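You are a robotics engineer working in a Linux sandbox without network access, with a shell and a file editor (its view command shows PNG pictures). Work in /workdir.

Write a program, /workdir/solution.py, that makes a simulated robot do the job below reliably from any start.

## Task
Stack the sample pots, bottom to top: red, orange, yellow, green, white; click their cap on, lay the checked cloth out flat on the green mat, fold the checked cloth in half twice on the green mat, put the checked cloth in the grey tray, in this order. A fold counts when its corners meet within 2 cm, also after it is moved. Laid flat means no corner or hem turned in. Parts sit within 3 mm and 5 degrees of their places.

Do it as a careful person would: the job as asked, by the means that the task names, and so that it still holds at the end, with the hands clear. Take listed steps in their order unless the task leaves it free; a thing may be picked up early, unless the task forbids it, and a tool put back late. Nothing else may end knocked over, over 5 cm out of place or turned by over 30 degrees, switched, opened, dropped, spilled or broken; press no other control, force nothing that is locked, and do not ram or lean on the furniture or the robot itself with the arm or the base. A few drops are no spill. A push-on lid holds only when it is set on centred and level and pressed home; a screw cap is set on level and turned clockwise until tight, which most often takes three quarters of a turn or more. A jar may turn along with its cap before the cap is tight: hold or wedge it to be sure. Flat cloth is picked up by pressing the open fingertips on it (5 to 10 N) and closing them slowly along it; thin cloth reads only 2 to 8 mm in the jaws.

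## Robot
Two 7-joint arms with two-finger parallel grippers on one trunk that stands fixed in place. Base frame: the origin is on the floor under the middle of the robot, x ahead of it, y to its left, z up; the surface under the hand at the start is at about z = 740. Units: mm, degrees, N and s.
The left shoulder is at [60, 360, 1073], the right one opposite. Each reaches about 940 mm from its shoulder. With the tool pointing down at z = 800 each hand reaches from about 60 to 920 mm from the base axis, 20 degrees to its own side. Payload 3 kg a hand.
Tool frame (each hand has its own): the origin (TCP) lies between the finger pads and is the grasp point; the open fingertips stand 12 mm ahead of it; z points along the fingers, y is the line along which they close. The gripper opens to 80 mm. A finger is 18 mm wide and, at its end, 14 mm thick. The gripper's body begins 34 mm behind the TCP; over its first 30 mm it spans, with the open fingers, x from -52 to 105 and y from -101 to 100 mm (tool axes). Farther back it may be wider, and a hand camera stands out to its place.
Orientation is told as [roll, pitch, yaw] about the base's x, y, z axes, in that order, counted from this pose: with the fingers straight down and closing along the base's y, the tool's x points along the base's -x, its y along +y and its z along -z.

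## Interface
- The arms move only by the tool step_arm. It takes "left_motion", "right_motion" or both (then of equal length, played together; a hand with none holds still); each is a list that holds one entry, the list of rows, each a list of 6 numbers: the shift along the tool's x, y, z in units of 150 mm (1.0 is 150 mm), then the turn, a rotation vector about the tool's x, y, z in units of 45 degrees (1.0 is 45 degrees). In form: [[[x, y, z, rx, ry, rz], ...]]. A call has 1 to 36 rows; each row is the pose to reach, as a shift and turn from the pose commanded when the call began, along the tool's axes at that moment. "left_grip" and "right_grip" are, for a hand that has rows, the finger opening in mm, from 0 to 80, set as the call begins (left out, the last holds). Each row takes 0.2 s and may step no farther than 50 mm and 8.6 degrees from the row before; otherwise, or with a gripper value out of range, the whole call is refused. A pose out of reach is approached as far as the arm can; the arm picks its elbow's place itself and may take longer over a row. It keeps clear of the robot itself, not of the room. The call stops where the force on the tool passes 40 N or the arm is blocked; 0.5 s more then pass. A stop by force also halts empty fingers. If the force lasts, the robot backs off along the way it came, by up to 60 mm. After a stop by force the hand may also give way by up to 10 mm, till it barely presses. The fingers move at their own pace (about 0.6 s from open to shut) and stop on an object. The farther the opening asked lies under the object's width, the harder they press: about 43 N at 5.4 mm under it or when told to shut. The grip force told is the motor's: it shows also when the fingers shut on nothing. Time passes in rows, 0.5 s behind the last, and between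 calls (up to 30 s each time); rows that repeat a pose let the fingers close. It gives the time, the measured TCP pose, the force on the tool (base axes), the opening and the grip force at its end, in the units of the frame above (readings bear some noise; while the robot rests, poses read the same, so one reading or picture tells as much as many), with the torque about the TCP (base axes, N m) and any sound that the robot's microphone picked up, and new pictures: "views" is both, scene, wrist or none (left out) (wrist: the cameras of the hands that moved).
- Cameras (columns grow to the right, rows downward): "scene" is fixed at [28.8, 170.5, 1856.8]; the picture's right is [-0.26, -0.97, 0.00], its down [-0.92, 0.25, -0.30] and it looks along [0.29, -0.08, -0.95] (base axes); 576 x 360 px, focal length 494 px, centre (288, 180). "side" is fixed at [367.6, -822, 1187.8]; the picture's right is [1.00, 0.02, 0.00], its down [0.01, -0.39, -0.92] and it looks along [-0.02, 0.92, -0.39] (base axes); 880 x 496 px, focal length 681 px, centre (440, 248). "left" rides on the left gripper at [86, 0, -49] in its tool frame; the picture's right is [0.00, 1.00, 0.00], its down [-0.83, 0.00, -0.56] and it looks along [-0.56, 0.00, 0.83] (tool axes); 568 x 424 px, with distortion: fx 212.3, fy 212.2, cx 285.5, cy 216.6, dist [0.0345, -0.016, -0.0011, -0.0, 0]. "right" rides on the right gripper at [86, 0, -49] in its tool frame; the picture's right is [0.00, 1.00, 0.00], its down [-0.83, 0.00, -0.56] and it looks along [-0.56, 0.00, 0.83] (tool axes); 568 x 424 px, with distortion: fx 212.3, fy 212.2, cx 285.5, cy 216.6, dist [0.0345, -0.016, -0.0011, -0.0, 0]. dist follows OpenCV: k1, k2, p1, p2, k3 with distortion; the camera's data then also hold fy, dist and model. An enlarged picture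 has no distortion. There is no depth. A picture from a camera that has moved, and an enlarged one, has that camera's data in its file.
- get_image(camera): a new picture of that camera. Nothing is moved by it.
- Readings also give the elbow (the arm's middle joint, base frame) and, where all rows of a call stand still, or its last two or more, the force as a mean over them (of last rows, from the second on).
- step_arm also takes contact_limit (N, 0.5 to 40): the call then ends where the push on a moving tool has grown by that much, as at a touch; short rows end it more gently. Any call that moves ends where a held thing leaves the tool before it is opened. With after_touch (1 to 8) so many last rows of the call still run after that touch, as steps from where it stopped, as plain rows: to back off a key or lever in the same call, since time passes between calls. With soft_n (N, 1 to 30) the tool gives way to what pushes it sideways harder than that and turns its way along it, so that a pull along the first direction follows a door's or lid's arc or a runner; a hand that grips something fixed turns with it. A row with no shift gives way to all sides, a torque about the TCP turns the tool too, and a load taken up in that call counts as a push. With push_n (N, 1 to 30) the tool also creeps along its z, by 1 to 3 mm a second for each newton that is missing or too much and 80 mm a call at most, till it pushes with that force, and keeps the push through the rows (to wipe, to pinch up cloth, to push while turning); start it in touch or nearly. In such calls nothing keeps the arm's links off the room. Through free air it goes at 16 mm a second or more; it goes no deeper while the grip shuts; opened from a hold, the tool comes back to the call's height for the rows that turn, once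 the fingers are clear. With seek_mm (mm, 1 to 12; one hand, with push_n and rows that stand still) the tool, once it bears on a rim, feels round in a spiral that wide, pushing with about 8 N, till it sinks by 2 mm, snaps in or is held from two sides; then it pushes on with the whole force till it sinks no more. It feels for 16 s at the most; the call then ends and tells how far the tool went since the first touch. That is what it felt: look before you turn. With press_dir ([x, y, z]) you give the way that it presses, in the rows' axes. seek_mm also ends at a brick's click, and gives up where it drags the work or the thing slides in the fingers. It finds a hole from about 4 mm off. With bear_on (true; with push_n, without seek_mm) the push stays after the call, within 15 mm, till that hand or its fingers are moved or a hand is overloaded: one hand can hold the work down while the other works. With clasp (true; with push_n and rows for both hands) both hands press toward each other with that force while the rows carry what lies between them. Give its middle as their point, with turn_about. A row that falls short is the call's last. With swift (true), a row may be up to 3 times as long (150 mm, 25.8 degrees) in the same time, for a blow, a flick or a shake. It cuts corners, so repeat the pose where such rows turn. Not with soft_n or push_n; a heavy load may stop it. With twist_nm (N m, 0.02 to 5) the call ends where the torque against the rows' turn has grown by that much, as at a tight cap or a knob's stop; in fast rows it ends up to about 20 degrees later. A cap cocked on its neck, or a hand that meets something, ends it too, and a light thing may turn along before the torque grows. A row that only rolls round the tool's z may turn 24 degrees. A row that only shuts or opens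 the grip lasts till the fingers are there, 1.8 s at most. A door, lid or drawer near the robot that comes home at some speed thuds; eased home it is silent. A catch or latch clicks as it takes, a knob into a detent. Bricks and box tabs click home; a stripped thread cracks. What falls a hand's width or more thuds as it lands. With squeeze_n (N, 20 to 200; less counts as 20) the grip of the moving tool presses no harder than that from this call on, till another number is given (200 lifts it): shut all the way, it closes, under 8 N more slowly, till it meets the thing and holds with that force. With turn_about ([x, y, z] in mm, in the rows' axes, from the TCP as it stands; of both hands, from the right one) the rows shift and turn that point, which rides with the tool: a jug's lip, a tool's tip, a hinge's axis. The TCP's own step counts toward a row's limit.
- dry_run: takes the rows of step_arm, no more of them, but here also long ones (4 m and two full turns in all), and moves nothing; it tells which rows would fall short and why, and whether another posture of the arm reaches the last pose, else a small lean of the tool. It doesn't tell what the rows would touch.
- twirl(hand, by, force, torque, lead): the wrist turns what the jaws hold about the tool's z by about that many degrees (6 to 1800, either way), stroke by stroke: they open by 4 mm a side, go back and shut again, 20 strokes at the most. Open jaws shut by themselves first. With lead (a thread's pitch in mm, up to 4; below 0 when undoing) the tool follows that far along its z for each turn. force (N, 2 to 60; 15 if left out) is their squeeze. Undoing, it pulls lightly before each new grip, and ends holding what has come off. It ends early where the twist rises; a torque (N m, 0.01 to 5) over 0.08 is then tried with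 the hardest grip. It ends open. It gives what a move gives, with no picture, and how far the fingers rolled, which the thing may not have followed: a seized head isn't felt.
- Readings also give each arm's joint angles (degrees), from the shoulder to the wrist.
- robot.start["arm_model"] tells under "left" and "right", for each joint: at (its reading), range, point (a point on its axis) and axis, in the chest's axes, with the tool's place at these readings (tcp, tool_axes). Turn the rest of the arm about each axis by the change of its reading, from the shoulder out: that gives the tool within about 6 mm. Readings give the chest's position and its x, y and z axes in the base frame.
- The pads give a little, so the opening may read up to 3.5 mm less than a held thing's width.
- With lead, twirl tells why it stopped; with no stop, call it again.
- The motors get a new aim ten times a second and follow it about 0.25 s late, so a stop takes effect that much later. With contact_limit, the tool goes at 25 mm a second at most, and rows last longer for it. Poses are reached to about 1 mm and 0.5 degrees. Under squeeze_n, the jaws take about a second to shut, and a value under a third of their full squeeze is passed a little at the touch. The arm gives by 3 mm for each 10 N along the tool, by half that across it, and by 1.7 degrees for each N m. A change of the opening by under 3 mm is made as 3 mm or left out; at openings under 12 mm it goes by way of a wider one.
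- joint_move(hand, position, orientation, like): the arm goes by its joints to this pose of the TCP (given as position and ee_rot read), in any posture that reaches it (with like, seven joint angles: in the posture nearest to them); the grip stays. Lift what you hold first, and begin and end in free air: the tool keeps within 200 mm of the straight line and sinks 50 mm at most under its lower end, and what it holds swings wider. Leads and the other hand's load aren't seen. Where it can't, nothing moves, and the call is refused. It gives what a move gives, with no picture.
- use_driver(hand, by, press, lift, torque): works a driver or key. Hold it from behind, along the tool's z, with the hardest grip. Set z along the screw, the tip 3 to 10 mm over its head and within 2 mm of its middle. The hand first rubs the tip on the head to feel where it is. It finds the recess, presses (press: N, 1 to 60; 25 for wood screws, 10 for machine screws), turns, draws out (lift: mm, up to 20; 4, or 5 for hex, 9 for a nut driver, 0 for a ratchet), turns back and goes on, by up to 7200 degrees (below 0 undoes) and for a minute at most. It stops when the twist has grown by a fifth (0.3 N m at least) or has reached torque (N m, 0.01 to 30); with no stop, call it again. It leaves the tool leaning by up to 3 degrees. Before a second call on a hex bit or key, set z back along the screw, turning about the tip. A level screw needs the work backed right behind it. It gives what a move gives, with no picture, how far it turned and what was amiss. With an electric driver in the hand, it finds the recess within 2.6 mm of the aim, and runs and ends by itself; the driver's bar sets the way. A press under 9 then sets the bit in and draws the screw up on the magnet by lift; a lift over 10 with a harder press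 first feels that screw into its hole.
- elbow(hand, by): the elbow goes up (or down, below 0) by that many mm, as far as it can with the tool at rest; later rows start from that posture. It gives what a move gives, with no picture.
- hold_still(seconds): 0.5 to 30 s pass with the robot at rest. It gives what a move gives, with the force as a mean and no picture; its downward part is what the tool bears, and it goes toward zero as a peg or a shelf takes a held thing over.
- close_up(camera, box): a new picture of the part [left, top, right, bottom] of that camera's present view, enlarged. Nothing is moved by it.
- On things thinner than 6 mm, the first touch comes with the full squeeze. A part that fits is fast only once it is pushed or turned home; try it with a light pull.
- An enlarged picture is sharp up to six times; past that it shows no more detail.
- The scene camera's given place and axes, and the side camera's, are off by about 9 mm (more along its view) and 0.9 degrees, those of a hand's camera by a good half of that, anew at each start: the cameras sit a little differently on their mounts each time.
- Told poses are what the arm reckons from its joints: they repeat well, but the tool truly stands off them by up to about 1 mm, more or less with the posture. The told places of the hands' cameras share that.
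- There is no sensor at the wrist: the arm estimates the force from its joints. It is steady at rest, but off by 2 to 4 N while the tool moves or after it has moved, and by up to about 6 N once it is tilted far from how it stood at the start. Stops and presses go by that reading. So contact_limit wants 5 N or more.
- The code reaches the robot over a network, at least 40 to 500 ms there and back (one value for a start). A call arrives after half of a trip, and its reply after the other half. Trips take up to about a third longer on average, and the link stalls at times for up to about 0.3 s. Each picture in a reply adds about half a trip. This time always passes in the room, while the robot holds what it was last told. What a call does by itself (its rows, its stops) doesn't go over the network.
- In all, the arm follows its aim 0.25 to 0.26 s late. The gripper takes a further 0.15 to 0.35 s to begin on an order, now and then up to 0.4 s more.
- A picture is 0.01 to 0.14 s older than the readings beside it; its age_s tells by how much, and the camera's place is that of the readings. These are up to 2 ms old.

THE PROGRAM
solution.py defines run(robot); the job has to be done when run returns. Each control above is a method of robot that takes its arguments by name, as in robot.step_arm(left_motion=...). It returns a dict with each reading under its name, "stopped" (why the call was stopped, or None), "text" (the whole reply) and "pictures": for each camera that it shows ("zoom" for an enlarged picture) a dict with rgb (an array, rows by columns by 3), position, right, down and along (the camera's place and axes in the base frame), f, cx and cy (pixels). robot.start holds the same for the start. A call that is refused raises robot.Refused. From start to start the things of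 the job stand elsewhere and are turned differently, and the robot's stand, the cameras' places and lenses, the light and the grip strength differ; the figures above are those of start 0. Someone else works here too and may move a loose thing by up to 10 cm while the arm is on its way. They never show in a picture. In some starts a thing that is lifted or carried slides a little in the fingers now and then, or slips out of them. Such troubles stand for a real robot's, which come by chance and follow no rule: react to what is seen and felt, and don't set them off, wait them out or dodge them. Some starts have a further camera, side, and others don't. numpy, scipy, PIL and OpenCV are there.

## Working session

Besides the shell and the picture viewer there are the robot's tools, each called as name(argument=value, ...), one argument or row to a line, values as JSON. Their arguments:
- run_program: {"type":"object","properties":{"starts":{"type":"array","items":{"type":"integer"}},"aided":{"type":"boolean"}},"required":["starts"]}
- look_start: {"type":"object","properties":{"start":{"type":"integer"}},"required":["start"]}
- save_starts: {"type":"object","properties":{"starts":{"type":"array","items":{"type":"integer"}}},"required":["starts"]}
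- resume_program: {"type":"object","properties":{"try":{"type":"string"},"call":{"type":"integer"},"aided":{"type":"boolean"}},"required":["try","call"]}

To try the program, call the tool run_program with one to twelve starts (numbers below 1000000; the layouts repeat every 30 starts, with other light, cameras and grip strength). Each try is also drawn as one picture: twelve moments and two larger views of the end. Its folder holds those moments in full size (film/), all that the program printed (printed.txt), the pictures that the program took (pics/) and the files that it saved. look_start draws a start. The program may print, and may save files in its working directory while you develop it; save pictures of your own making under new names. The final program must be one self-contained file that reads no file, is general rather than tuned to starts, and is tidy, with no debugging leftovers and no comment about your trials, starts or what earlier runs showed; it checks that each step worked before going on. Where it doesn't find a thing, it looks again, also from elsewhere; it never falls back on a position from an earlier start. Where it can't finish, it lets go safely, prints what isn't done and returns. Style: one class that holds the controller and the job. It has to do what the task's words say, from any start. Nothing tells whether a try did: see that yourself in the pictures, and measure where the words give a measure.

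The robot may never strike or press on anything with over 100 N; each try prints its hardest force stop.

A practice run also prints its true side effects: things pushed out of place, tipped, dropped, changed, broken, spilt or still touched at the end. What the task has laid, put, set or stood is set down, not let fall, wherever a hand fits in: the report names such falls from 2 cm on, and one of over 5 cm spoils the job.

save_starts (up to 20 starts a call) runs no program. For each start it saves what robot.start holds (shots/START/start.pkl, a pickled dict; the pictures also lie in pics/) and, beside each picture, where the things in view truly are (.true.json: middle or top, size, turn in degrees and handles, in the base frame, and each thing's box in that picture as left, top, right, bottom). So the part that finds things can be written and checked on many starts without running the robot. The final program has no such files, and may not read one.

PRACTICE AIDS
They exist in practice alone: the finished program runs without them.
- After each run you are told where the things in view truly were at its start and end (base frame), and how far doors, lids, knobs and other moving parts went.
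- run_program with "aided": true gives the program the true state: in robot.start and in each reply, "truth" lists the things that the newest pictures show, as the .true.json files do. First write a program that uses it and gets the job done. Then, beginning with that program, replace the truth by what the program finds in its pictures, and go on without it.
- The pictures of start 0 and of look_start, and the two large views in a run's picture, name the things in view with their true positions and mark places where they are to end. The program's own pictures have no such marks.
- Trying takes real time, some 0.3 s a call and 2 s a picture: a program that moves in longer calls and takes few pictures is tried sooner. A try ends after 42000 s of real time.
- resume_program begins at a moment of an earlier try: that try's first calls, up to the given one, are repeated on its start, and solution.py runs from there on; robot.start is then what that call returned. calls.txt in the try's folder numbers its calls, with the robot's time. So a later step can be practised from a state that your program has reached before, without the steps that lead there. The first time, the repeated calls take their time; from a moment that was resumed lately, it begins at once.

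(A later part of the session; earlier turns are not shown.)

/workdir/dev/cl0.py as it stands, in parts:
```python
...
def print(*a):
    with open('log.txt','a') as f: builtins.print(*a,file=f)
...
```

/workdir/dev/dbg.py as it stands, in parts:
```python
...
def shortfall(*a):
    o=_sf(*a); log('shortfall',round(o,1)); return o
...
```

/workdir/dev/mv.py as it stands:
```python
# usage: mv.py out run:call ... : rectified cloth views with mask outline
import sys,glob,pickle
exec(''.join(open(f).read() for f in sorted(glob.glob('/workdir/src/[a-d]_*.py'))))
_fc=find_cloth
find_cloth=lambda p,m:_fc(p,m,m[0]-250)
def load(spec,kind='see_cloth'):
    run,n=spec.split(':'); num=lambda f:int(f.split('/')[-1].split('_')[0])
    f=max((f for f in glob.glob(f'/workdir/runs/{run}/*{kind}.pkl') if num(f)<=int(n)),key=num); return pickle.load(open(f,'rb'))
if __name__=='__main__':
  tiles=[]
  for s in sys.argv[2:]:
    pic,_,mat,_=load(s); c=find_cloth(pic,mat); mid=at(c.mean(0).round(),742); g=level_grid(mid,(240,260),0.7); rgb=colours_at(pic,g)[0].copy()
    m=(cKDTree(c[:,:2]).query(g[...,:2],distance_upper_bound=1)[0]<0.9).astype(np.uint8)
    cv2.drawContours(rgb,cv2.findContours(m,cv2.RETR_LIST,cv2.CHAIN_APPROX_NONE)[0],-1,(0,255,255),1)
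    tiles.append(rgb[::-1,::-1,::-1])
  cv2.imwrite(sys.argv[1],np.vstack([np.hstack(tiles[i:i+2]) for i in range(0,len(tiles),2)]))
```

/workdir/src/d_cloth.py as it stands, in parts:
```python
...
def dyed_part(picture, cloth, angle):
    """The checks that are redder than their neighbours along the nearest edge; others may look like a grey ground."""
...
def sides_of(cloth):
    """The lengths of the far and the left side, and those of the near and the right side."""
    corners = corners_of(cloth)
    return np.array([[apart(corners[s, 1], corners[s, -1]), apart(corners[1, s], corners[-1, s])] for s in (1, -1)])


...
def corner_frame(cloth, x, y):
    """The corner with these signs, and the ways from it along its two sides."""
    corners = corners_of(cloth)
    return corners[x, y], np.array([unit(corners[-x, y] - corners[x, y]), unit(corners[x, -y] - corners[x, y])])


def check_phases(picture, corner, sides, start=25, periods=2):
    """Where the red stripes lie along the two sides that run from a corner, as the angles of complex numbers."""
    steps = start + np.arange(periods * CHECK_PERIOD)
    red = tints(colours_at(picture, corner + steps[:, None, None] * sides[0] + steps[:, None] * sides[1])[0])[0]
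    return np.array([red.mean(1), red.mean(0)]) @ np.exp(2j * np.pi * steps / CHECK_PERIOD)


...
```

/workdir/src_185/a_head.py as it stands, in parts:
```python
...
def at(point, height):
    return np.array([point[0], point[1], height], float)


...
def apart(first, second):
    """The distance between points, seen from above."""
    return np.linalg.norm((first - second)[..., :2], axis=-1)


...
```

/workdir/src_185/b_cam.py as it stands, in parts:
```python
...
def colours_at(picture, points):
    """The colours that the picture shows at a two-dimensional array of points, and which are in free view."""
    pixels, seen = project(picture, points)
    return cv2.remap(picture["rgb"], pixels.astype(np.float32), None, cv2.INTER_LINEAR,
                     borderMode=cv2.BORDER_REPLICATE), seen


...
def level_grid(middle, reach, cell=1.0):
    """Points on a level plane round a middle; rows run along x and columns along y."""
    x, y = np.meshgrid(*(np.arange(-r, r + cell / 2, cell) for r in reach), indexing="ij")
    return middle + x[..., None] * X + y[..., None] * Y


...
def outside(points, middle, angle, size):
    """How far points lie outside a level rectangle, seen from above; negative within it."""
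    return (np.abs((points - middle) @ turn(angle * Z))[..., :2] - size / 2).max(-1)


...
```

View /workdir/pics/m.png

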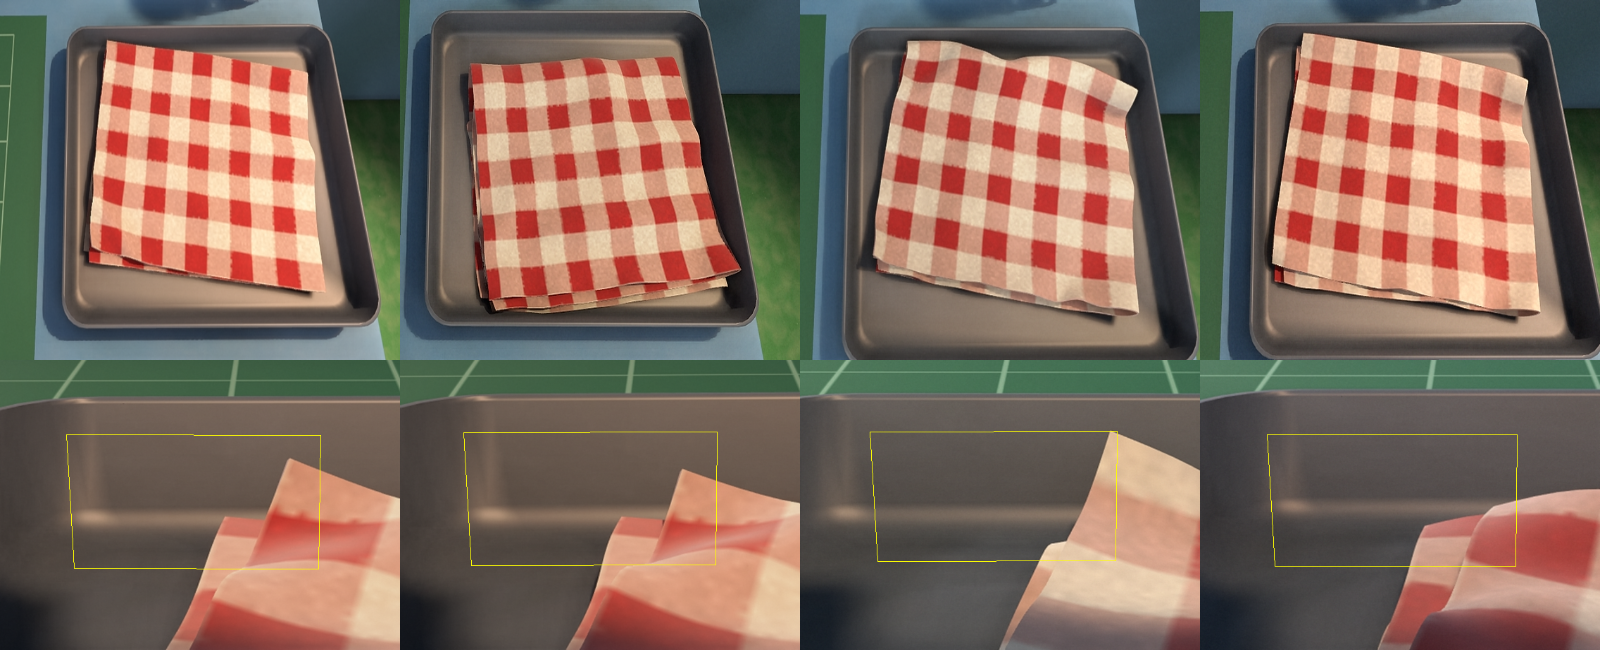

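```bash
cd /workdir; cat > /tmp/v.py <<'E'
import sys,re; sys.path.insert(0,'/workdir/dev')
from mv import *
np.set_printoptions(precision=0,suppress=True)
T=[];U=[]
for s,n in ((300,930),(300,1343),(309,1050),(309,1376),(318,480)):
    p=load(f'185_start{s}:{n}')[0]; T.append(cv2.resize(p['rgb'][::-1,::-1,::-1],(340,240)))
for s,n in ((309,1813),(315,1744),(321,1353),(324,1484),(327,1315),(306,486)):
    run=f'185_start{s}'; log=open(f'/workdir/runs/{run}/log.txt').read()
    f1=max(k for k in map(int,re.findall(r'DO fold_first\n(?:[^#].*\n)*#(\d+)',log)) if k<n)
    p,_,mat,_=load(f'{run}:{f1}'); ph=check_phases(p,*corner_frame(find_cloth(p,mat),-1,1))
    tray=eval(re.findall(r'STATE j.tray=(.*)',log)[-1]); p=load(f'{run}:{n}')[0]
    c=dyed_part(p,_fc(p,at(tray[0],744),mat[0]-250),tray[1]); corner,sides=corner_frame(c,-1,1)
    print(s,sides_of(c).T.ravel(),round(shortfall(p,corner+12*Z,sides,ph),1),'out',outside(c,*tray).max().round(),outside(corner,*tray).round())
    g=level_grid(at(corner+[25,-25,0],748),(50,50),100/339); a=colours_at(p,g)[0][:340,:340].copy()
    for sd in sides: cv2.line(a,(254,85),(int(254+200*sd[1]),int(85+200*sd[0])),(0,255,255))
    cv2.line(a,(20,20),(88,20),(255,255,255),2); U.append(a[::-1,::-1,::-1])
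cv2.imwrite('/workdir/pics/m.png',np.vstack([np.hstack(T),np.hstack(U[:5])]))
E
python3 /tmp/v.py; grep -h "uncurl<settle" runs/185_start309/log.txt | cut -c1-110; for n in 91[6-9] 92[0-7]; do grep "^#$n " runs/185_start300/log.txt | cut -c1-175; done
```

```text
#1799 3565.5 uncurl<settle_in_tray r[569.1 -67.7 778.7] [-0.1 -0.1 39.5] F1.3 o31.6 g0 j3=-3 
#1800 3569.1 uncurl<settle_in_tray r[520.8  -8.6 766.5] [-0.1 -0.1 39.5] F2.0 o31.6 g0 j3=-2 
#1801 3572.2 uncurl<settle_in_tray r[521.3  -8.1 761. ] [-0.1 -0.1 39.5] F2.6 o31.6 g0 j3=-2  stopped in row 1
#1802 3573.9 uncurl<settle_in_tray r[523.5 -11.2 760.9] [ 0.  -0.2 39.2] F2.7 o25.3 g0 j3=-2 
#1803 3575.6 uncurl<settle_in_tray r[525.2 -13.  761. ] [ 0.1  0.2 39.2] F4.1 o20.4 g0 j3=-2 
#1804 3577.1 uncurl<settle_in_tray r[527.  -16.2 761.1] [ 0.2  0.1 39.1] F3.7 o13.2 g0 j3=-2 
#1805 3578.5 uncurl<settle_in_tray r[521.4  -9.3 761. ] [ 0.2  0.1 39.1] F4.1 o32.1 g0 j3=-2 
#1806 3579.9 uncurl<settle_in_tray r[520.9  -9.  849.7] [ 0.2  0.1 39.2] F0.8 o32.2 g0 j3=-2 
#916 1688.3 carry<hang_and_trail l[627.4 286.5 967.5] [ 0.1 -0.1  2.2] F0.3 o2.2 g44 j3=-7 r[307.4 271.3 967.4] [-0.2 -0.1  2.5] F-1.1 o2.2 g44 j3=30 
#917 1694.8 carry<hang_and_trail l[206.7 409.4 883. ] [44.8  0.1 89.9] F-1.9 o2.2 g44 j3=17 r[206.6  89.5 882.1] [44.8 -0.1 89.9] F0.6 o2.2 g44 j3=61 
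#918 1700.9 carry<hang_and_trail l[567.6 409.6 772.3] [27.   0.  89.9] F-0.9 o2.2 g43 j3=15 r[567.6  90.5 772. ] [27.  -0.3 90.2] F0.3 o2.2 g44 j3=34 
#919 1702.2 hang_and_trail<fold_first l[567.6 409.7 772.3] [27.   0.  89.9] F-0.8 o22.1 g0 j3=15 r[568.   90.1 772.1] [26.9  0.  90.1] F-0.8 o22.1 g0 j3=34 
#920 1704.5 hang_and_trail<fold_first l[592.9 409.6 796.9] [27.   0.  89.9] F-0.4 o22.1 g0 j3=15 r[592.4  90.5 797. ] [27.   0.  90.1] F-0.2 o22.1 g0 j3=34 
#921 1705.8 let_go<hang_and_trail l[592.8 409.7 796.8] [27.1  0.  89.9] F-0.4 o40.3 g0 j3=15 r[592.5  90.4 797.1] [27.   0.  90.2] F-0.1 o40.3 g0 j3=34 
#922 1707.8 let_go<hang_and_trail l[592.7 409.9 879.6] [27.1  0.  89.9] F0.4 o40.3 g0 j3=16 r[592.8  90.5 879.8] [27.   0.  90.2] F0.5 o40.3 g0 j3=35 
#923 1711.1 park<hang_and_trail r[ 474.4 -189.1 1049.2] [ 0.1 -0.3 -0.3] F-1.5 o40.3 g0 j3=33 
#924 1714.8 hover<slide l[495.5 250.7 849.6] [ 0.   0.1 -0.1] F0.0 o76.2 g0 j3=36 
#925 1717.1 press<slide l[494.7 251.  766.3] [0. 0. 0.] F0.2 o76.2 g0 j3=22 
#926 1719.9 press<slide l[495.2 250.5 754.3] [ 0.   0.  -0.1] F2.3 o76.2 g0 j3=20 stopped in row 11 (left hand): 
#927 1720.8 press<slide l[495.2 250.5 754.1] [ 0.   0.  -0.1] F4.4 o76.2 g0 j3=20 
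Traceback (most recent call last):
  File "/tmp/v.py", line 12, in <module>
    c=dyed_part(p,_fc(p,at(tray[0],744),mat[0]-250),tray[1]); corner,sides=corner_frame(c,-1,1)
                  ^^^
NameError: name '_fc' is not defined
```

View /workdir/pics/m.png

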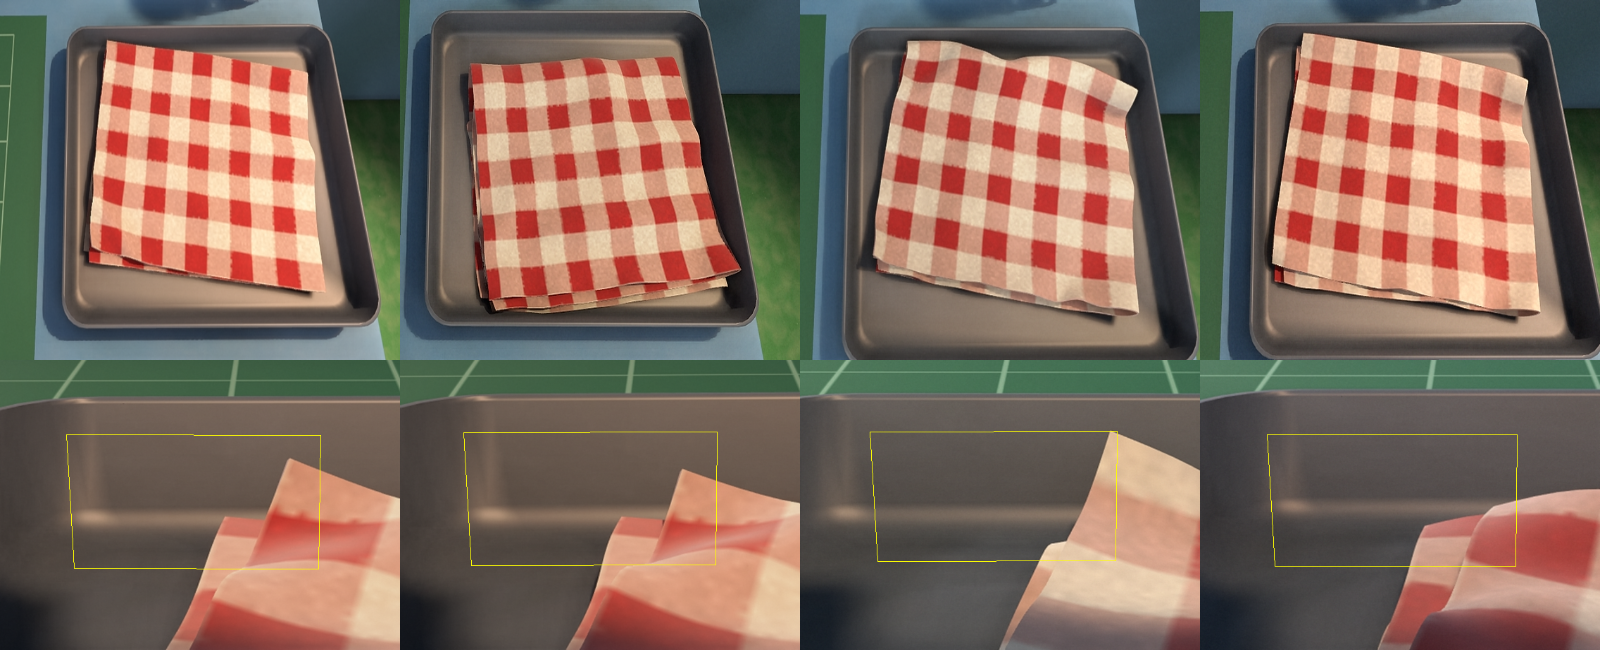

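```bash
cd /workdir; sed -i 's/^from mv import \*/from mv import *\nfrom mv import _fc/' /tmp/v.py; python3 /tmp/v.py
```

```text
309 [212. 207. 190. 181.] 5.6 out 2.0 -20.0
315 [204. 227. 196. 180.] 18.3 out 5.0 1.0
321 [210. 216. 190. 172.] 13.3 out 5.0 -10.0
324 [191. 230. 201. 178.] 15.9 out 7.0 1.0
327 [213. 211. 195. 175.] 11.0 out 2.0 -22.0
306 [211. 213. 190. 178.] 7.5 out 2.0 -17.0
```

View /workdir/pics/m.png

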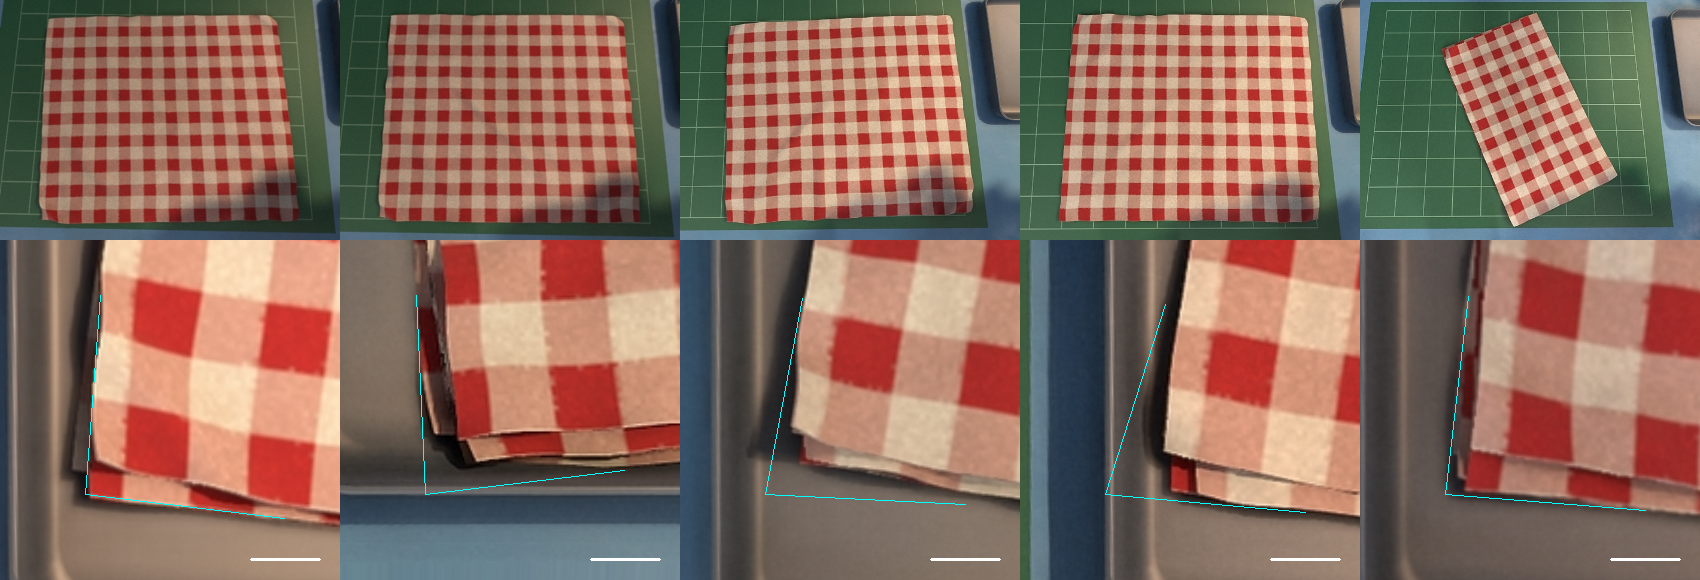

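```bash
cd /workdir; cat > /tmp/cases.py <<'E'
import sys,re; sys.path.insert(0,'/workdir/dev')
from mv import *
from mv import _fc
C=[]
for r in sorted(glob.glob('/workdir/runs/18[145]*')+glob.glob('/workdir/runs/173*')+glob.glob('/workdir/runs/169*')):
    run=r.split('/')[-1]; log=open(r+'/log.txt').read()
    N=[int(k) for k in re.findall(r'#(\d+) \S+ cloth_in_tray',log)]
    if not N: continue
    try:
        n=N[-1]+2; f1=max(k for k in map(int,re.findall(r'DO fold_first\n(?:[^#].*\n)*#(\d+)',log)) if k<n); kind='picture' if run[:3]=='184' else 'see_cloth'
        p,_,mat,_=load(f'{run}:{f1}',kind); ph=check_phases(p,*corner_frame(find_cloth(p,mat),-1,1))
        tray=eval(re.findall(r'STATE j.tray=(.*)',log)[-1]); p,tr,_,_=load(f'{run}:{n}',kind)
        t=tr.get('checked cloth'); m=None
        if t: c=np.array(t['own_corners']); m=int(max(apart(a,b) for a in c for b in c))
        C.append((run[-3:],p,_fc(p,at(tray[0],744),mat[0]-250),tray,ph,m))
    except Exception as e: print(run,e)
pickle.dump(C,open('/tmp/cases.pkl','wb')); print([(c[0],c[-1]) for c in C])
T=[]
for name,p,c,tray,ph,m in C[-8:]:
    g=level_grid(at(tray[0],748),(135,150),.75); a=colours_at(p,g)[0].copy(); d=dyed_part(p,c,tray[1])
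    k=(cKDTree(d[:,:2]).query(g[...,:2],distance_upper_bound=1)[0]<0.9).astype(np.uint8)
    cv2.drawContours(a,cv2.findContours(k,cv2.RETR_LIST,cv2.CHAIN_APPROX_NONE)[0],-1,(0,255,255),1); T.append(a[::-1,::-1,::-1])
cv2.imwrite('/workdir/pics/m.png',np.vstack([np.hstack(T[:4]),np.hstack(T[4:])]))
E
timeout 100 python3 /tmp/cases.py
```

```text
[('256', 11), ('257', 9), ('258', 10), ('259', 6), ('271', 12), ('273', 26), ('274', 13), ('277', 12), ('278', 9), ('276', 17), ('279', 9), ('283', 11), ('285', 15), ('286', 9), ('287', 15), ('288', 10), ('289', 10), ('t21', None), ('t23', None), ('t24', None), ('t25', None), ('t26', None), ('t28', None), ('t29', None), ('290', None), ('291', None), ('292', None), ('293', None), ('306', None), ('309', None), ('315', None), ('321', None), ('324', None), ('327', None)]
```

View /workdir/pics/m.png

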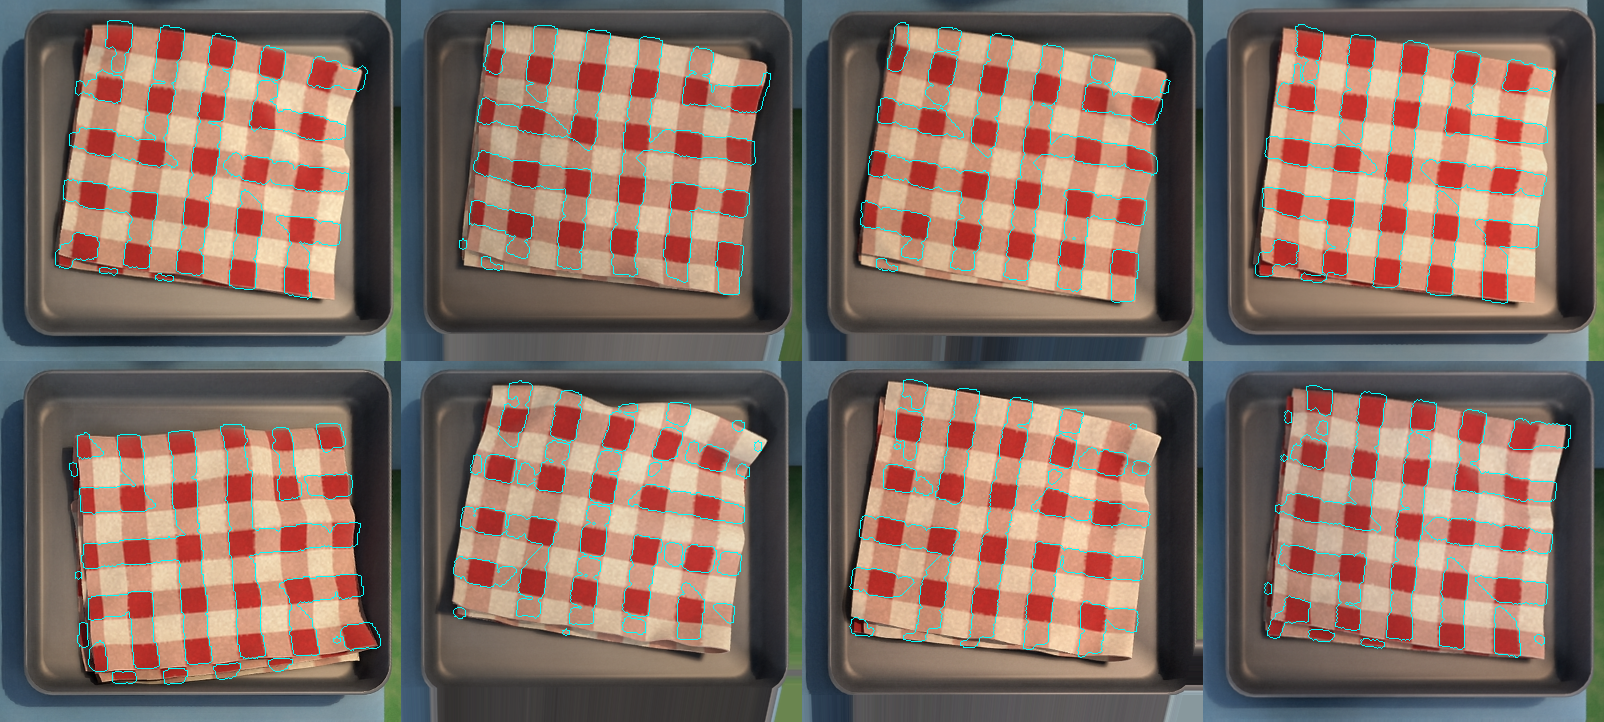

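```bash
cd /workdir; cat src/*.py | cmp - solution.py && echo same; wc -l solution.py; grep -n "STEPS" solution.py; grep -n "def lies_stowed" -A45 src/h_fold.py; grep -n "def settle_in_tray" -A45 src/h_fold.py
```

```text
same
1546 solution.py
52:STEPS = 300             # how often the cloth is looked at and handled before the job is given up
1514:        for _ in range(STEPS):
177:    def lies_stowed(self, cloth):
178-        return (measures(cloth, (190, 160), (226, 200), 0.35) and self.corners_meet(cloth, 14)
179-                and outside(cloth, *self.tray).max() < 10)
180-
181-    def tend_cloth(self):
182-        """Looks at the cloth and does the next thing that it needs; tells whether it then lies folded in the tray."""
183-        cloth = self.overview()
184-        if cloth is None or np.median(outside(cloth, *self.tray)) < 0:
185-            return self.check_tray()
186-        middle, angle = lie_of(cloth)
187-        if not self.folds:
188-            # A dent that outlasts smoothing and laying anew is a pucker in the hem, not a part that is turned in.
189-            slack = 7.5 if self.smoothings < 2 else np.interp(self.lays, [2, 7], [11.5, 18])
190-            if self.holds_cloth("right") or not lies_flat(cloth, slack):
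191-                self.spread(cloth)
192-            elif apart(middle, self.bed) > 30 or outside(cloth, self.mat, 0, MAT).max() > 0:
193-                self.drag(cloth, self.bed)
194-            elif self.inspections:
195-                self.flatten_corners(cloth)
196-            else:
197-                self.fold_first(cloth)
198-        elif not measures(cloth, *FOLDED[self.folds]) or not self.corners_meet(cloth, 15):
199-            self.shake_out(cloth)
200-        elif self.folds == 1:
201-            self.fold_second(cloth)
202-        elif not self.smoothings:
203-            self.smoothings = 1
204-            self.smooth("left", corners_of(cloth)[TOP_CORNER], heading(angle + 135), 14)
205-        elif apart(middle, self.by_tray) > 14 or abs(angle) > 6:
206-            self.drag(cloth, self.by_tray)
207-        else:
208-            self.put_in_tray(cloth)
209-            return self.check_tray()
210-        return False
211-
212-    def fold_cloth(self):
213-        for _ in range(STEPS):
214-            try:
215-                if self.tend_cloth():
216-                    return
217-            except Setback:
218-                self.clear_hands()
219-        raise GiveUp("the cloth did not come to lie as it should")
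220-
221-    # The whole job
222-
150:    def settle_in_tray(self, cloth):
151-        """Smooths the top corner, and uncurls it if the fold has leeway for that; tells whether all then lies well."""
152-        corner, sides = corner_frame(cloth, *TOP_CORNER)
153-        corner, outward = corner + TRAY_FLOOR * Z, -unit(sides.sum(0))
154-        if outside(corner, *self.tray) > 5:
155-            return False
156-        self.smooth("right", corner + max(0, outside(corner, *self.tray) + 14) * sides.sum(0), outward, 14)
157-        cloth = self.cloth_in_tray()
158-        if not self.lies_stowed(cloth):
159-            return False
160-        if not self.corner_stands_up(corner):
161-            return True
162-        if not self.corners_meet(cloth, 9) or outside(corner, *self.tray) > -14:
163-            return False
164-        self.uncurl("right", corner - 8 * outward + 7 * Z, outward, depth=0.6)
165-        return self.lies_stowed(self.cloth_in_tray()) and not self.corner_stands_up(corner)
166-
167-    def check_tray(self):
168-        """Tells whether the cloth lies folded in the tray; if it is there but not so, it goes back on the mat."""
169-        self.put_down()
170-        self.park("left")
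171-        if self.folds == 2 and self.settle_in_tray(self.cloth_in_tray()):
172-            return True
173-        self.folds = 0
174-        self.take_from_tray(self.cloth_in_tray())
175-        return False
176-
177-    def lies_stowed(self, cloth):
178-        return (measures(cloth, (190, 160), (226, 200), 0.35) and self.corners_meet(cloth, 14)
179-                and outside(cloth, *self.tray).max() < 10)
180-
181-    def tend_cloth(self):
182-        """Looks at the cloth and does the next thing that it needs; tells whether it then lies folded in the tray."""
183-        cloth = self.overview()
184-        if cloth is None or np.median(outside(cloth, *self.tray)) < 0:
185-            return self.check_tray()
186-        middle, angle = lie_of(cloth)
187-        if not self.folds:
188-            # A dent that outlasts smoothing and laying anew is a pucker in the hem, not a part that is turned in.
189-            slack = 7.5 if self.smoothings < 2 else np.interp(self.lays, [2, 7], [11.5, 18])
190-            if self.holds_cloth("right") or not lies_flat(cloth, slack):
191-                self.spread(cloth)
192-            elif apart(middle, self.bed) > 30 or outside(cloth, self.mat, 0, MAT).max() > 0:
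193-                self.drag(cloth, self.bed)
194-            elif self.inspections:
195-                self.flatten_corners(cloth)
```

```bash
cd /workdir; cp solution.py /tmp/solution_185.py; grep -n "def corner_frame" -A22 solution.py; grep -n "def corners_of" -A28 solution.py; grep -n "def measures" -A12 solution.py; grep -n "def shortfall" -A32 solution.py; grep -n "def corners_meet" -A22 solution.py; grep -n "def corner_stands_up" -A24 solution.py; grep -n "def cloth_in_tray" -A16 solution.py; grep -n "def uncurl" -A24 solution.py
```

```text
501:def corner_frame(cloth, x, y):
502-    """The corner with these signs, and the ways from it along its two sides."""
503-    corners = corners_of(cloth)
504-    return corners[x, y], np.array([unit(corners[-x, y] - corners[x, y]), unit(corners[x, -y] - corners[x, y])])
505-
506-
507-def check_phases(picture, corner, sides, start=25, periods=2):
508-    """Where the red stripes lie along the two sides that run from a corner, as the angles of complex numbers."""
509-    steps = start + np.arange(periods * CHECK_PERIOD)
510-    red = tints(colours_at(picture, corner + steps[:, None, None] * sides[0] + steps[:, None] * sides[1])[0])[0]
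511-    return np.array([red.mean(1), red.mean(0)]) @ np.exp(2j * np.pi * steps / CHECK_PERIOD)
512-
513-
514-def stripe_phase(picture, middle, along):
515-    """Where the red stripes lie round this point along a level direction, as the angle of a complex number."""
516-    steps = np.arange(CHECK_PERIOD) - CHECK_PERIOD / 2
517-    patch = middle + steps[:, None, None] * along + np.arange(-4, 5)[:, None] * np.cross(Z, along)
518-    return tints(colours_at(picture, patch)[0])[0].mean(1) @ np.exp(2j * np.pi * steps / CHECK_PERIOD)
519-
520-
521-def stripe_border(picture, middle, along):
522-    """The nearest point on a border between stripes along a level direction; the cloth's middle lines are such."""
523-    return middle + along * check_shift(stripe_phase(picture, middle + 2 * Z, along) ** 2, -1) / 2
456:def corners_of(cloth):
457-    """Where the sides of cloth that lies about square to the table meet, by the signs of x and y from its middle."""
458-    angle = nearest_turn(cv2.minAreaRect(cloth[:, :2].astype(np.float32))[2], 0, 90)
459-    ends = {x: hem_line(cloth, x * heading(angle)) for x in (1, -1)}
460-    sides = {y: hem_line(cloth, y * heading(angle + 90)) for y in (1, -1)}
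461-    return {(x, y): at(np.linalg.lstsq(*zip(ends[x], sides[y]), rcond=None)[0], TABLE) for x in ends for y in sides}
462-
463-
464-def lie_of(cloth):
465-    """The middle of the cloth's outline, and its turn."""
466-    corners = corners_of(cloth)
467-    return np.mean([*corners.values()], axis=0), bearing(sum(y * corner for (_, y), corner in corners.items())) - 90
468-
469-
470-def sides_of(cloth):
471-    """The lengths of the far and the left side, and those of the near and the right side."""
472-    corners = corners_of(cloth)
473-    return np.array([[apart(corners[s, 1], corners[s, -1]), apart(corners[1, s], corners[-1, s])] for s in (1, -1)])
474-
475-
476-def measures(cloth, least, most, filled=0.955):
477-    """Whether the cloth fills an outline that lies across the table and has sides within these limits."""
478-    sides = sides_of(cloth)
479-    return ((least < sides) & (sides < most)).all() and len(cloth) > filled * sides.mean(0).prod()
480-
481-
482-def dents_of(cloth):
483-    """Where a corner or hem falls short of the cloth's straight outline, as (depth, point, outward), deepest first."""
484-    corners = corners_of(cloth)
476:def measures(cloth, least, most, filled=0.955):
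477-    """Whether the cloth fills an outline that lies across the table and has sides within these limits."""
478-    sides = sides_of(cloth)
479-    return ((least < sides) & (sides < most)).all() and len(cloth) > filled * sides.mean(0).prod()
480-
481-
482-def dents_of(cloth):
483-    """Where a corner or hem falls short of the cloth's straight outline, as (depth, point, outward), deepest first."""
484-    corners = corners_of(cloth)
485-    rim = [(corner, unit(x * X + y * Y)) for (x, y), corner in corners.items()]
486-    for sign in (1, -1):
487-        rim += [(point, sign * X) for point in np.linspace(corners[sign, -1], corners[sign, 1], 28)[2:-2]]
488-        rim += [(point, sign * Y) for point in np.linspace(corners[-1, sign], corners[1, sign], 24)[2:-2]]
531:def shortfall(picture, corner, sides, reference):
532-    """How far the top layer's corner lies from this one, told by the phases that its checks had on the flat cloth."""
533-    rough = check_shift(check_phases(picture, corner, sides), reference, 12)
534-    return np.linalg.norm(rough + check_shift(check_phases(picture, corner + rough @ sides, sides, 8, 1), reference))
535-
536-
537-def upright_grid(corner):
538-    """Points on the upright plane through the top corner of folded cloth; rows run up and columns along x."""
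539-    return corner + [-4, -6, 12] + level_grid(0 * Z, (12, 21)) @ [Z, X, Y]
540-
541-
542-def corner_height(picture, corner):
543-    """How high up the cloth at this corner is brighter than the tray's wall beside and above it."""
544-    light = np.log(colours_at(picture, upright_grid(corner))[0][..., 0] + 6.0)
545-    wall = np.maximum(np.median(light[:, :14], axis=1) + 0.3, np.median(light[-4:, 20:]) + 0.5)
546-    covered = light[:, 20:40].max(1) > wall
547-    return np.argmin([*ndimage.maximum_filter1d(covered, 3), False]) - 2
548-
549-
550-def lies_across(cloth):
551-    """Whether the cloth reaches as far across the table, and as far along it, as if its long hems ran across."""
552-    depth, width = np.ptp(cloth @ turn(lie_of(cloth)[1] * Z), axis=0)[:2]
553-    return SHORT - 40 < depth < SHORT + 28 < width < LONG + 40
554-
555-
556-def far_tips(cloth):
557-    """The (point, inward) far corners of cloth that lies about square to the table, for both hands."""
558-    ways = {hand: heading(lie_of(cloth)[1] + 45 * SIDE[hand]) for hand in HANDS}
559-    return {hand: (cloth[cloth @ way > (cloth @ way).max() - 5].mean(0), -way) for hand, way in ways.items()}
560-
561-
562-def near_tip(cloth, side):
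563-    """How far the near corner on this side reaches along its diagonal, and the way out of the cloth there."""
1402:    def corners_meet(self, cloth, slack):
1403-        """Whether the corners of the top layer are as good as at those of the folded cloth's outline."""
1404-        frames = {signs: corner_frame(cloth, *signs) for signs in list(self.phases)[:3 - self.folds]}
1405-        return all(shortfall(self.view, corner + 6 * self.folds * Z, sides, self.phases[signs]) < slack
1406-                   for signs, (corner, sides) in frames.items())
1407-
1408-    def put_in_tray(self, cloth):
1409-        """Takes the cloth where both folds meet, so that no layer can slide, and trails it over the rim."""
1410-        self.park("left")
1411-        self.locate_tray()
1412-        corners = corners_of(cloth)
1413-        inward = unit(corners[TOP_CORNER] - corners[1, -1])
1414-        self.pinch({"right": (corners[1, -1], inward)}, LAYING, 34, roll=2.5)
1415-        middle, angle, _ = self.tray
1416-        end = at(middle - 93 * heading(angle + 124), TABLE + TRAY_FLOOR + 20)
1417-
1418-        def over_tray(*stations):
1419-            return [(end + before * heading(angle + 136) + height * Z, tool(angle + 45)) for before, height in stations]
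1420-
1421-        lift = [self.shifted("right", 15 * inward + 50 * Z), self.shifted("right", 80 * Z)]
1422-        self.carry({"right": lift + over_tray((225, 72))}, step=15)
1423-        self.carry({"right": over_tray((120, 72), (65, 55), (25, 36), (-16, 26), (0, 0))}, step=8)
1424-        self.set_grip(["right"], 34)
1446:    def corner_stands_up(self, corner):
1447-        """Looks at the top corner in the tray from low down."""
1448-        self.travel({"right": [(corner + [10, -130, height], tool(90, -35)) for height in (200, 90)]}, step=25)
1449-        return corner_height(self.close_up("right", self.picture("right"), upright_grid(corner)), corner) > 14
1450-
1451-    def settle_in_tray(self, cloth):
1452-        """Smooths the top corner, and uncurls it if the fold has leeway for that; tells whether all then lies well."""
1453-        corner, sides = corner_frame(cloth, *TOP_CORNER)
1454-        corner, outward = corner + TRAY_FLOOR * Z, -unit(sides.sum(0))
1455-        if outside(corner, *self.tray) > 5:
1456-            return False
1457-        self.smooth("right", corner + max(0, outside(corner, *self.tray) + 14) * sides.sum(0), outward, 14)
1458-        cloth = self.cloth_in_tray()
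1459-        if not self.lies_stowed(cloth):
1460-            return False
1461-        if not self.corner_stands_up(corner):
1462-            return True
1463-        if not self.corners_meet(cloth, 9) or outside(corner, *self.tray) > -14:
1464-            return False
1465-        self.uncurl("right", corner - 8 * outward + 7 * Z, outward, depth=0.6)
1466-        return self.lies_stowed(self.cloth_in_tray()) and not self.corner_stands_up(corner)
1467-
1468-    def check_tray(self):
1469-        """Tells whether the cloth lies folded in the tray; if it is there but not so, it goes back on the mat."""
1470-        self.put_down()
1427:    def cloth_in_tray(self):
1428-        """The cloth, which lies in the tray or over its rim."""
1429-        floor = at(self.tray[0], TABLE + TRAY_FLOOR)
1430-        for station in ([-25, 100, 290], [60, -20, 300]):
1431-            self.travel({"right": [self.raised("right", 990), (floor + station, tool(0, 15))]}, grip=80)
1432-            cloth = self.see_cloth("right", floor)
1433-            if cloth is not None and outside(cloth, *self.tray).min() < -40:
1434-                return dyed_part(self.view, cloth, self.tray[1])
1435-        raise Setback("the cloth was not found")
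1436-
1437-    def take_from_tray(self, cloth):
1438-        inner = cloth[outside(cloth, *self.tray) < outside(cloth, *self.tray).min() + 30].mean(0)
1439-        spot = self.tray[0] + np.clip(inner - self.tray[0], -55, 55)
1440-        point = tcp_over(at(spot, TABLE + TRAY_FLOOR), tool())
1441-        self.take_crease({"right": (point, tool())}, 70)
1442-        self.carry({"right": self.raised("right", 1180)}, step=20)
1443-        self.put_down()
1092:    def uncurl(self, hand, tip, outward, depth=1.5):
1093-        """Bends back a corner that curls up from a pinch, by gathering it into a low ridge and spreading that again."""
1094-        axes = jaws_along(hand, tip, outward, {hand: (0, 0)})[0]
1095-
1096-        def pose(inset, height):
1097-            return tcp_over(tip - inset * outward + height * Z, axes), axes
1098-
1099-        self.hover({hand: pose(100, 0)}, grip=32, squeeze_n=200)
1100-        self.travel({hand: pose(100, 16)}, step=25)
1101-        self.travel({hand: [pose(95, 6), pose(24, 6), pose(24, PAT)]}, step=7)
1102-        self.move({hand: pose(24, -5)}, step=0.7, contact_limit=5, pressing=True)
1103-        softness = np.interp(apart(tip, SHOULDER[hand]), [270, 400], [0.65, 1])
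1104-        height = self.place(hand)[2] - pose(24, 0)[0][2] - depth * softness
1105-        for opening in (26, 20, 13, 32):
1106-            if "limit" in (self.move({hand: pose(40 - opening / 2, height)}, grip=opening, pressing=True) or ""):
1107-                break
1108-        self.travel({hand: self.raised(hand, 850)})
1109-
1110-    def slide(self, start, axes, end, end_axes):
1111-        """Bears lightly on the cloth with the left hand's fingertips, and takes it along over the mat."""
1112-        poses = {"left": (tcp_over(start, axes), axes)}
1113-        self.hover(poses, grip=76)
1114-        height = self.press(poses, 0.7)["left"][0][2]
1115-        self.travel({"left": (at(tcp_over(end, end_axes), height), end_axes)}, step=10, pressing=True)
1116-
```

```bash
cd /workdir; grep -n "def hem_line" -A14 solution.py; cat > /tmp/t1.py <<'E'
import sys,pickle
sys.path.insert(0,'/workdir'); sys.dont_write_bytecode=True
from solution import *
cases=pickle.load(open('/tmp/cases.pkl','rb'))
def local(c,corner,sides,reach):
    q=np.linalg.lstsq(sides[:,:2].T,(c-corner)[:,:2].T,rcond=None)[0].T
    near=q[(q<reach).all(1)]
    if len(near)<20: return corner
    return corner+np.percentile(near,1,axis=0)@sides
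rows=[]
for name,p,cloth,tray,ph,m in cases:
    c=dyed_part(p,cloth,tray[1]); corner,sides=corner_frame(c,-1,1)
    if isinstance(ph,dict): ph=ph[(-1,1)]
    r=[shortfall(p,corner+12*Z,sides,ph)]+[shortfall(p,local(c,corner,sides,R)+12*Z,sides,ph) for R in (45,60,80)]
    s=sides_of(c)
    print(f"{name:28s}",m if m is None else round(float(m),1),np.round(r,1),np.round(s.ravel()).astype(int),round(len(c)/s.mean(0).prod(),2),round(outside(corner,*tray),0))
E
timeout 120 python3 /tmp/t1.py
```

```text
442:def hem_line(cloth, outward):
443-    """The straight line along the cloth's outermost stretches on this side, as a normal and its product with them."""
444-    along = np.cross(Z, outward)
445-    slots = np.round(cloth @ along / 10).astype(int)
446-    labels = np.unique(slots)
447-    labels = labels[len(labels) // 10:len(labels) - len(labels) // 10]
448-    places, reaches = 10.0 * labels, ndimage.maximum(cloth @ outward, slots - slots.min(), labels - slots.min())
449-    weights = np.ones(len(places))
450-    for _ in range(6):
451-        slope, offset = np.polyfit(places, reaches, 1, w=weights)
452-        weights = 1 / (1 + np.maximum(slope * places + offset - reaches, 0))
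453-    return (outward - slope * along)[:2], offset
454-
455-
456-def corners_of(cloth):
256                          11.0 [10.3  9.1  8.8  9.1] [211 188 221 179] 0.45 -12.0
257                          9.0 [11.   8.3  7.8  9.7] [214 190 216 179] 0.43 -9.0
258                          10.0 [5.4 5.  3.6 2.8] [212 192 207 172] 0.41 -19.0
259                          6.0 [9.4 6.6 6.9 8.1] [213 192 215 174] 0.41 -17.0
271                          12.0 [4.9 3.5 3.3 0.9] [212 187 213 179] 0.41 -17.0
273                          26.0 [19.3 18.1 17.3 18. ] [207 196 239 184] 0.42 -16.0
274                          13.0 [6.9 5.9 5.6 4.5] [212 189 213 180] 0.41 -16.0
277                          12.0 [7.5 7.  6.8 5.9] [210 194 215 171] 0.41 -13.0
278                          9.0 [5.6 5.7 5.6 4.3] [214 191 213 173] 0.42 -27.0
276                          17.0 [10.  12.3 11.6 10.4] [216 187 219 181] 0.42 -19.0
279                          9.0 [4.9 3.3 3.  0.6] [210 190 213 176] 0.42 -19.0
283                          11.0 [7.1 5.8 6.3 6.3] [215 190 213 175] 0.42 -23.0
285                          15.0 [10.2 10.   9.1  8.6] [212 192 220 182] 0.44 -21.0
286                          9.0 [4.  2.5 1.8 2.6] [206 190 213 169] 0.4 -12.0
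287                          15.0 [12.3 11.7 11.3 11.3] [211 190 221 181] 0.45 -2.0
288                          10.0 [8.3 7.4 6.7 6.5] [216 194 210 177] 0.42 -23.0
289                          10.0 [12.  10.2 10.8 10.8] [212 193 212 172] 0.42 -19.0
t21                          None [4.5 3.3 3.1 1.5] [212 190 213 173] 0.42 -20.0
t23                          None [8.9 7.3 7.3 7.7] [210 193 213 178] 0.42 -19.0
t24                          None [6.8 6.1 5.7 5.6] [208 193 213 178] 0.42 -20.0
t25                          None [7.9 7.1 7.1 6.8] [211 190 213 179] 0.42 -20.0
t26                          None [3.8 4.8 4.8 5. ] [215 181 211 179] 0.44 -23.0
t28                          None [9.7 9.7 9.2 9.1] [217 190 205 179] 0.42 -29.0
t29                          None [8.6 6.9 7.  7.7] [210 197 215 170] 0.41 -23.0
290                          None [11.4 11.  10.8  9.8] [209 190 217 180] 0.44 -23.0
291                          None [8.3 5.8 5.5 6.5] [208 198 217 171] 0.41 -19.0
292                          None [6.1 5.5 5.1 4.9] [215 195 208 178] 0.41 -20.0
293                          None [6.4 5.8 5.5 3.9] [212 189 211 174] 0.42 -22.0
306                          None [7.5 6.8 6.7 5.8] [211 190 213 178] 0.41 -17.0
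309                          None [5.9 6.4 6.  5.7] [208 191 210 181] 0.43 -18.0
315                          None [18.4 13.6 13.  16.2] [204 196 227 180] 0.42 1.0
321                          None [12.3  3.8  3.5  1.8] [210 189 215 172] 0.37 -10.0
324                          None [15.6 11.7 11.8 12.2] [191 200 230 177] 0.4 1.0
327                          None [11.  10.2  9.7  9.2] [213 195 211 175] 0.41 -22.0
```

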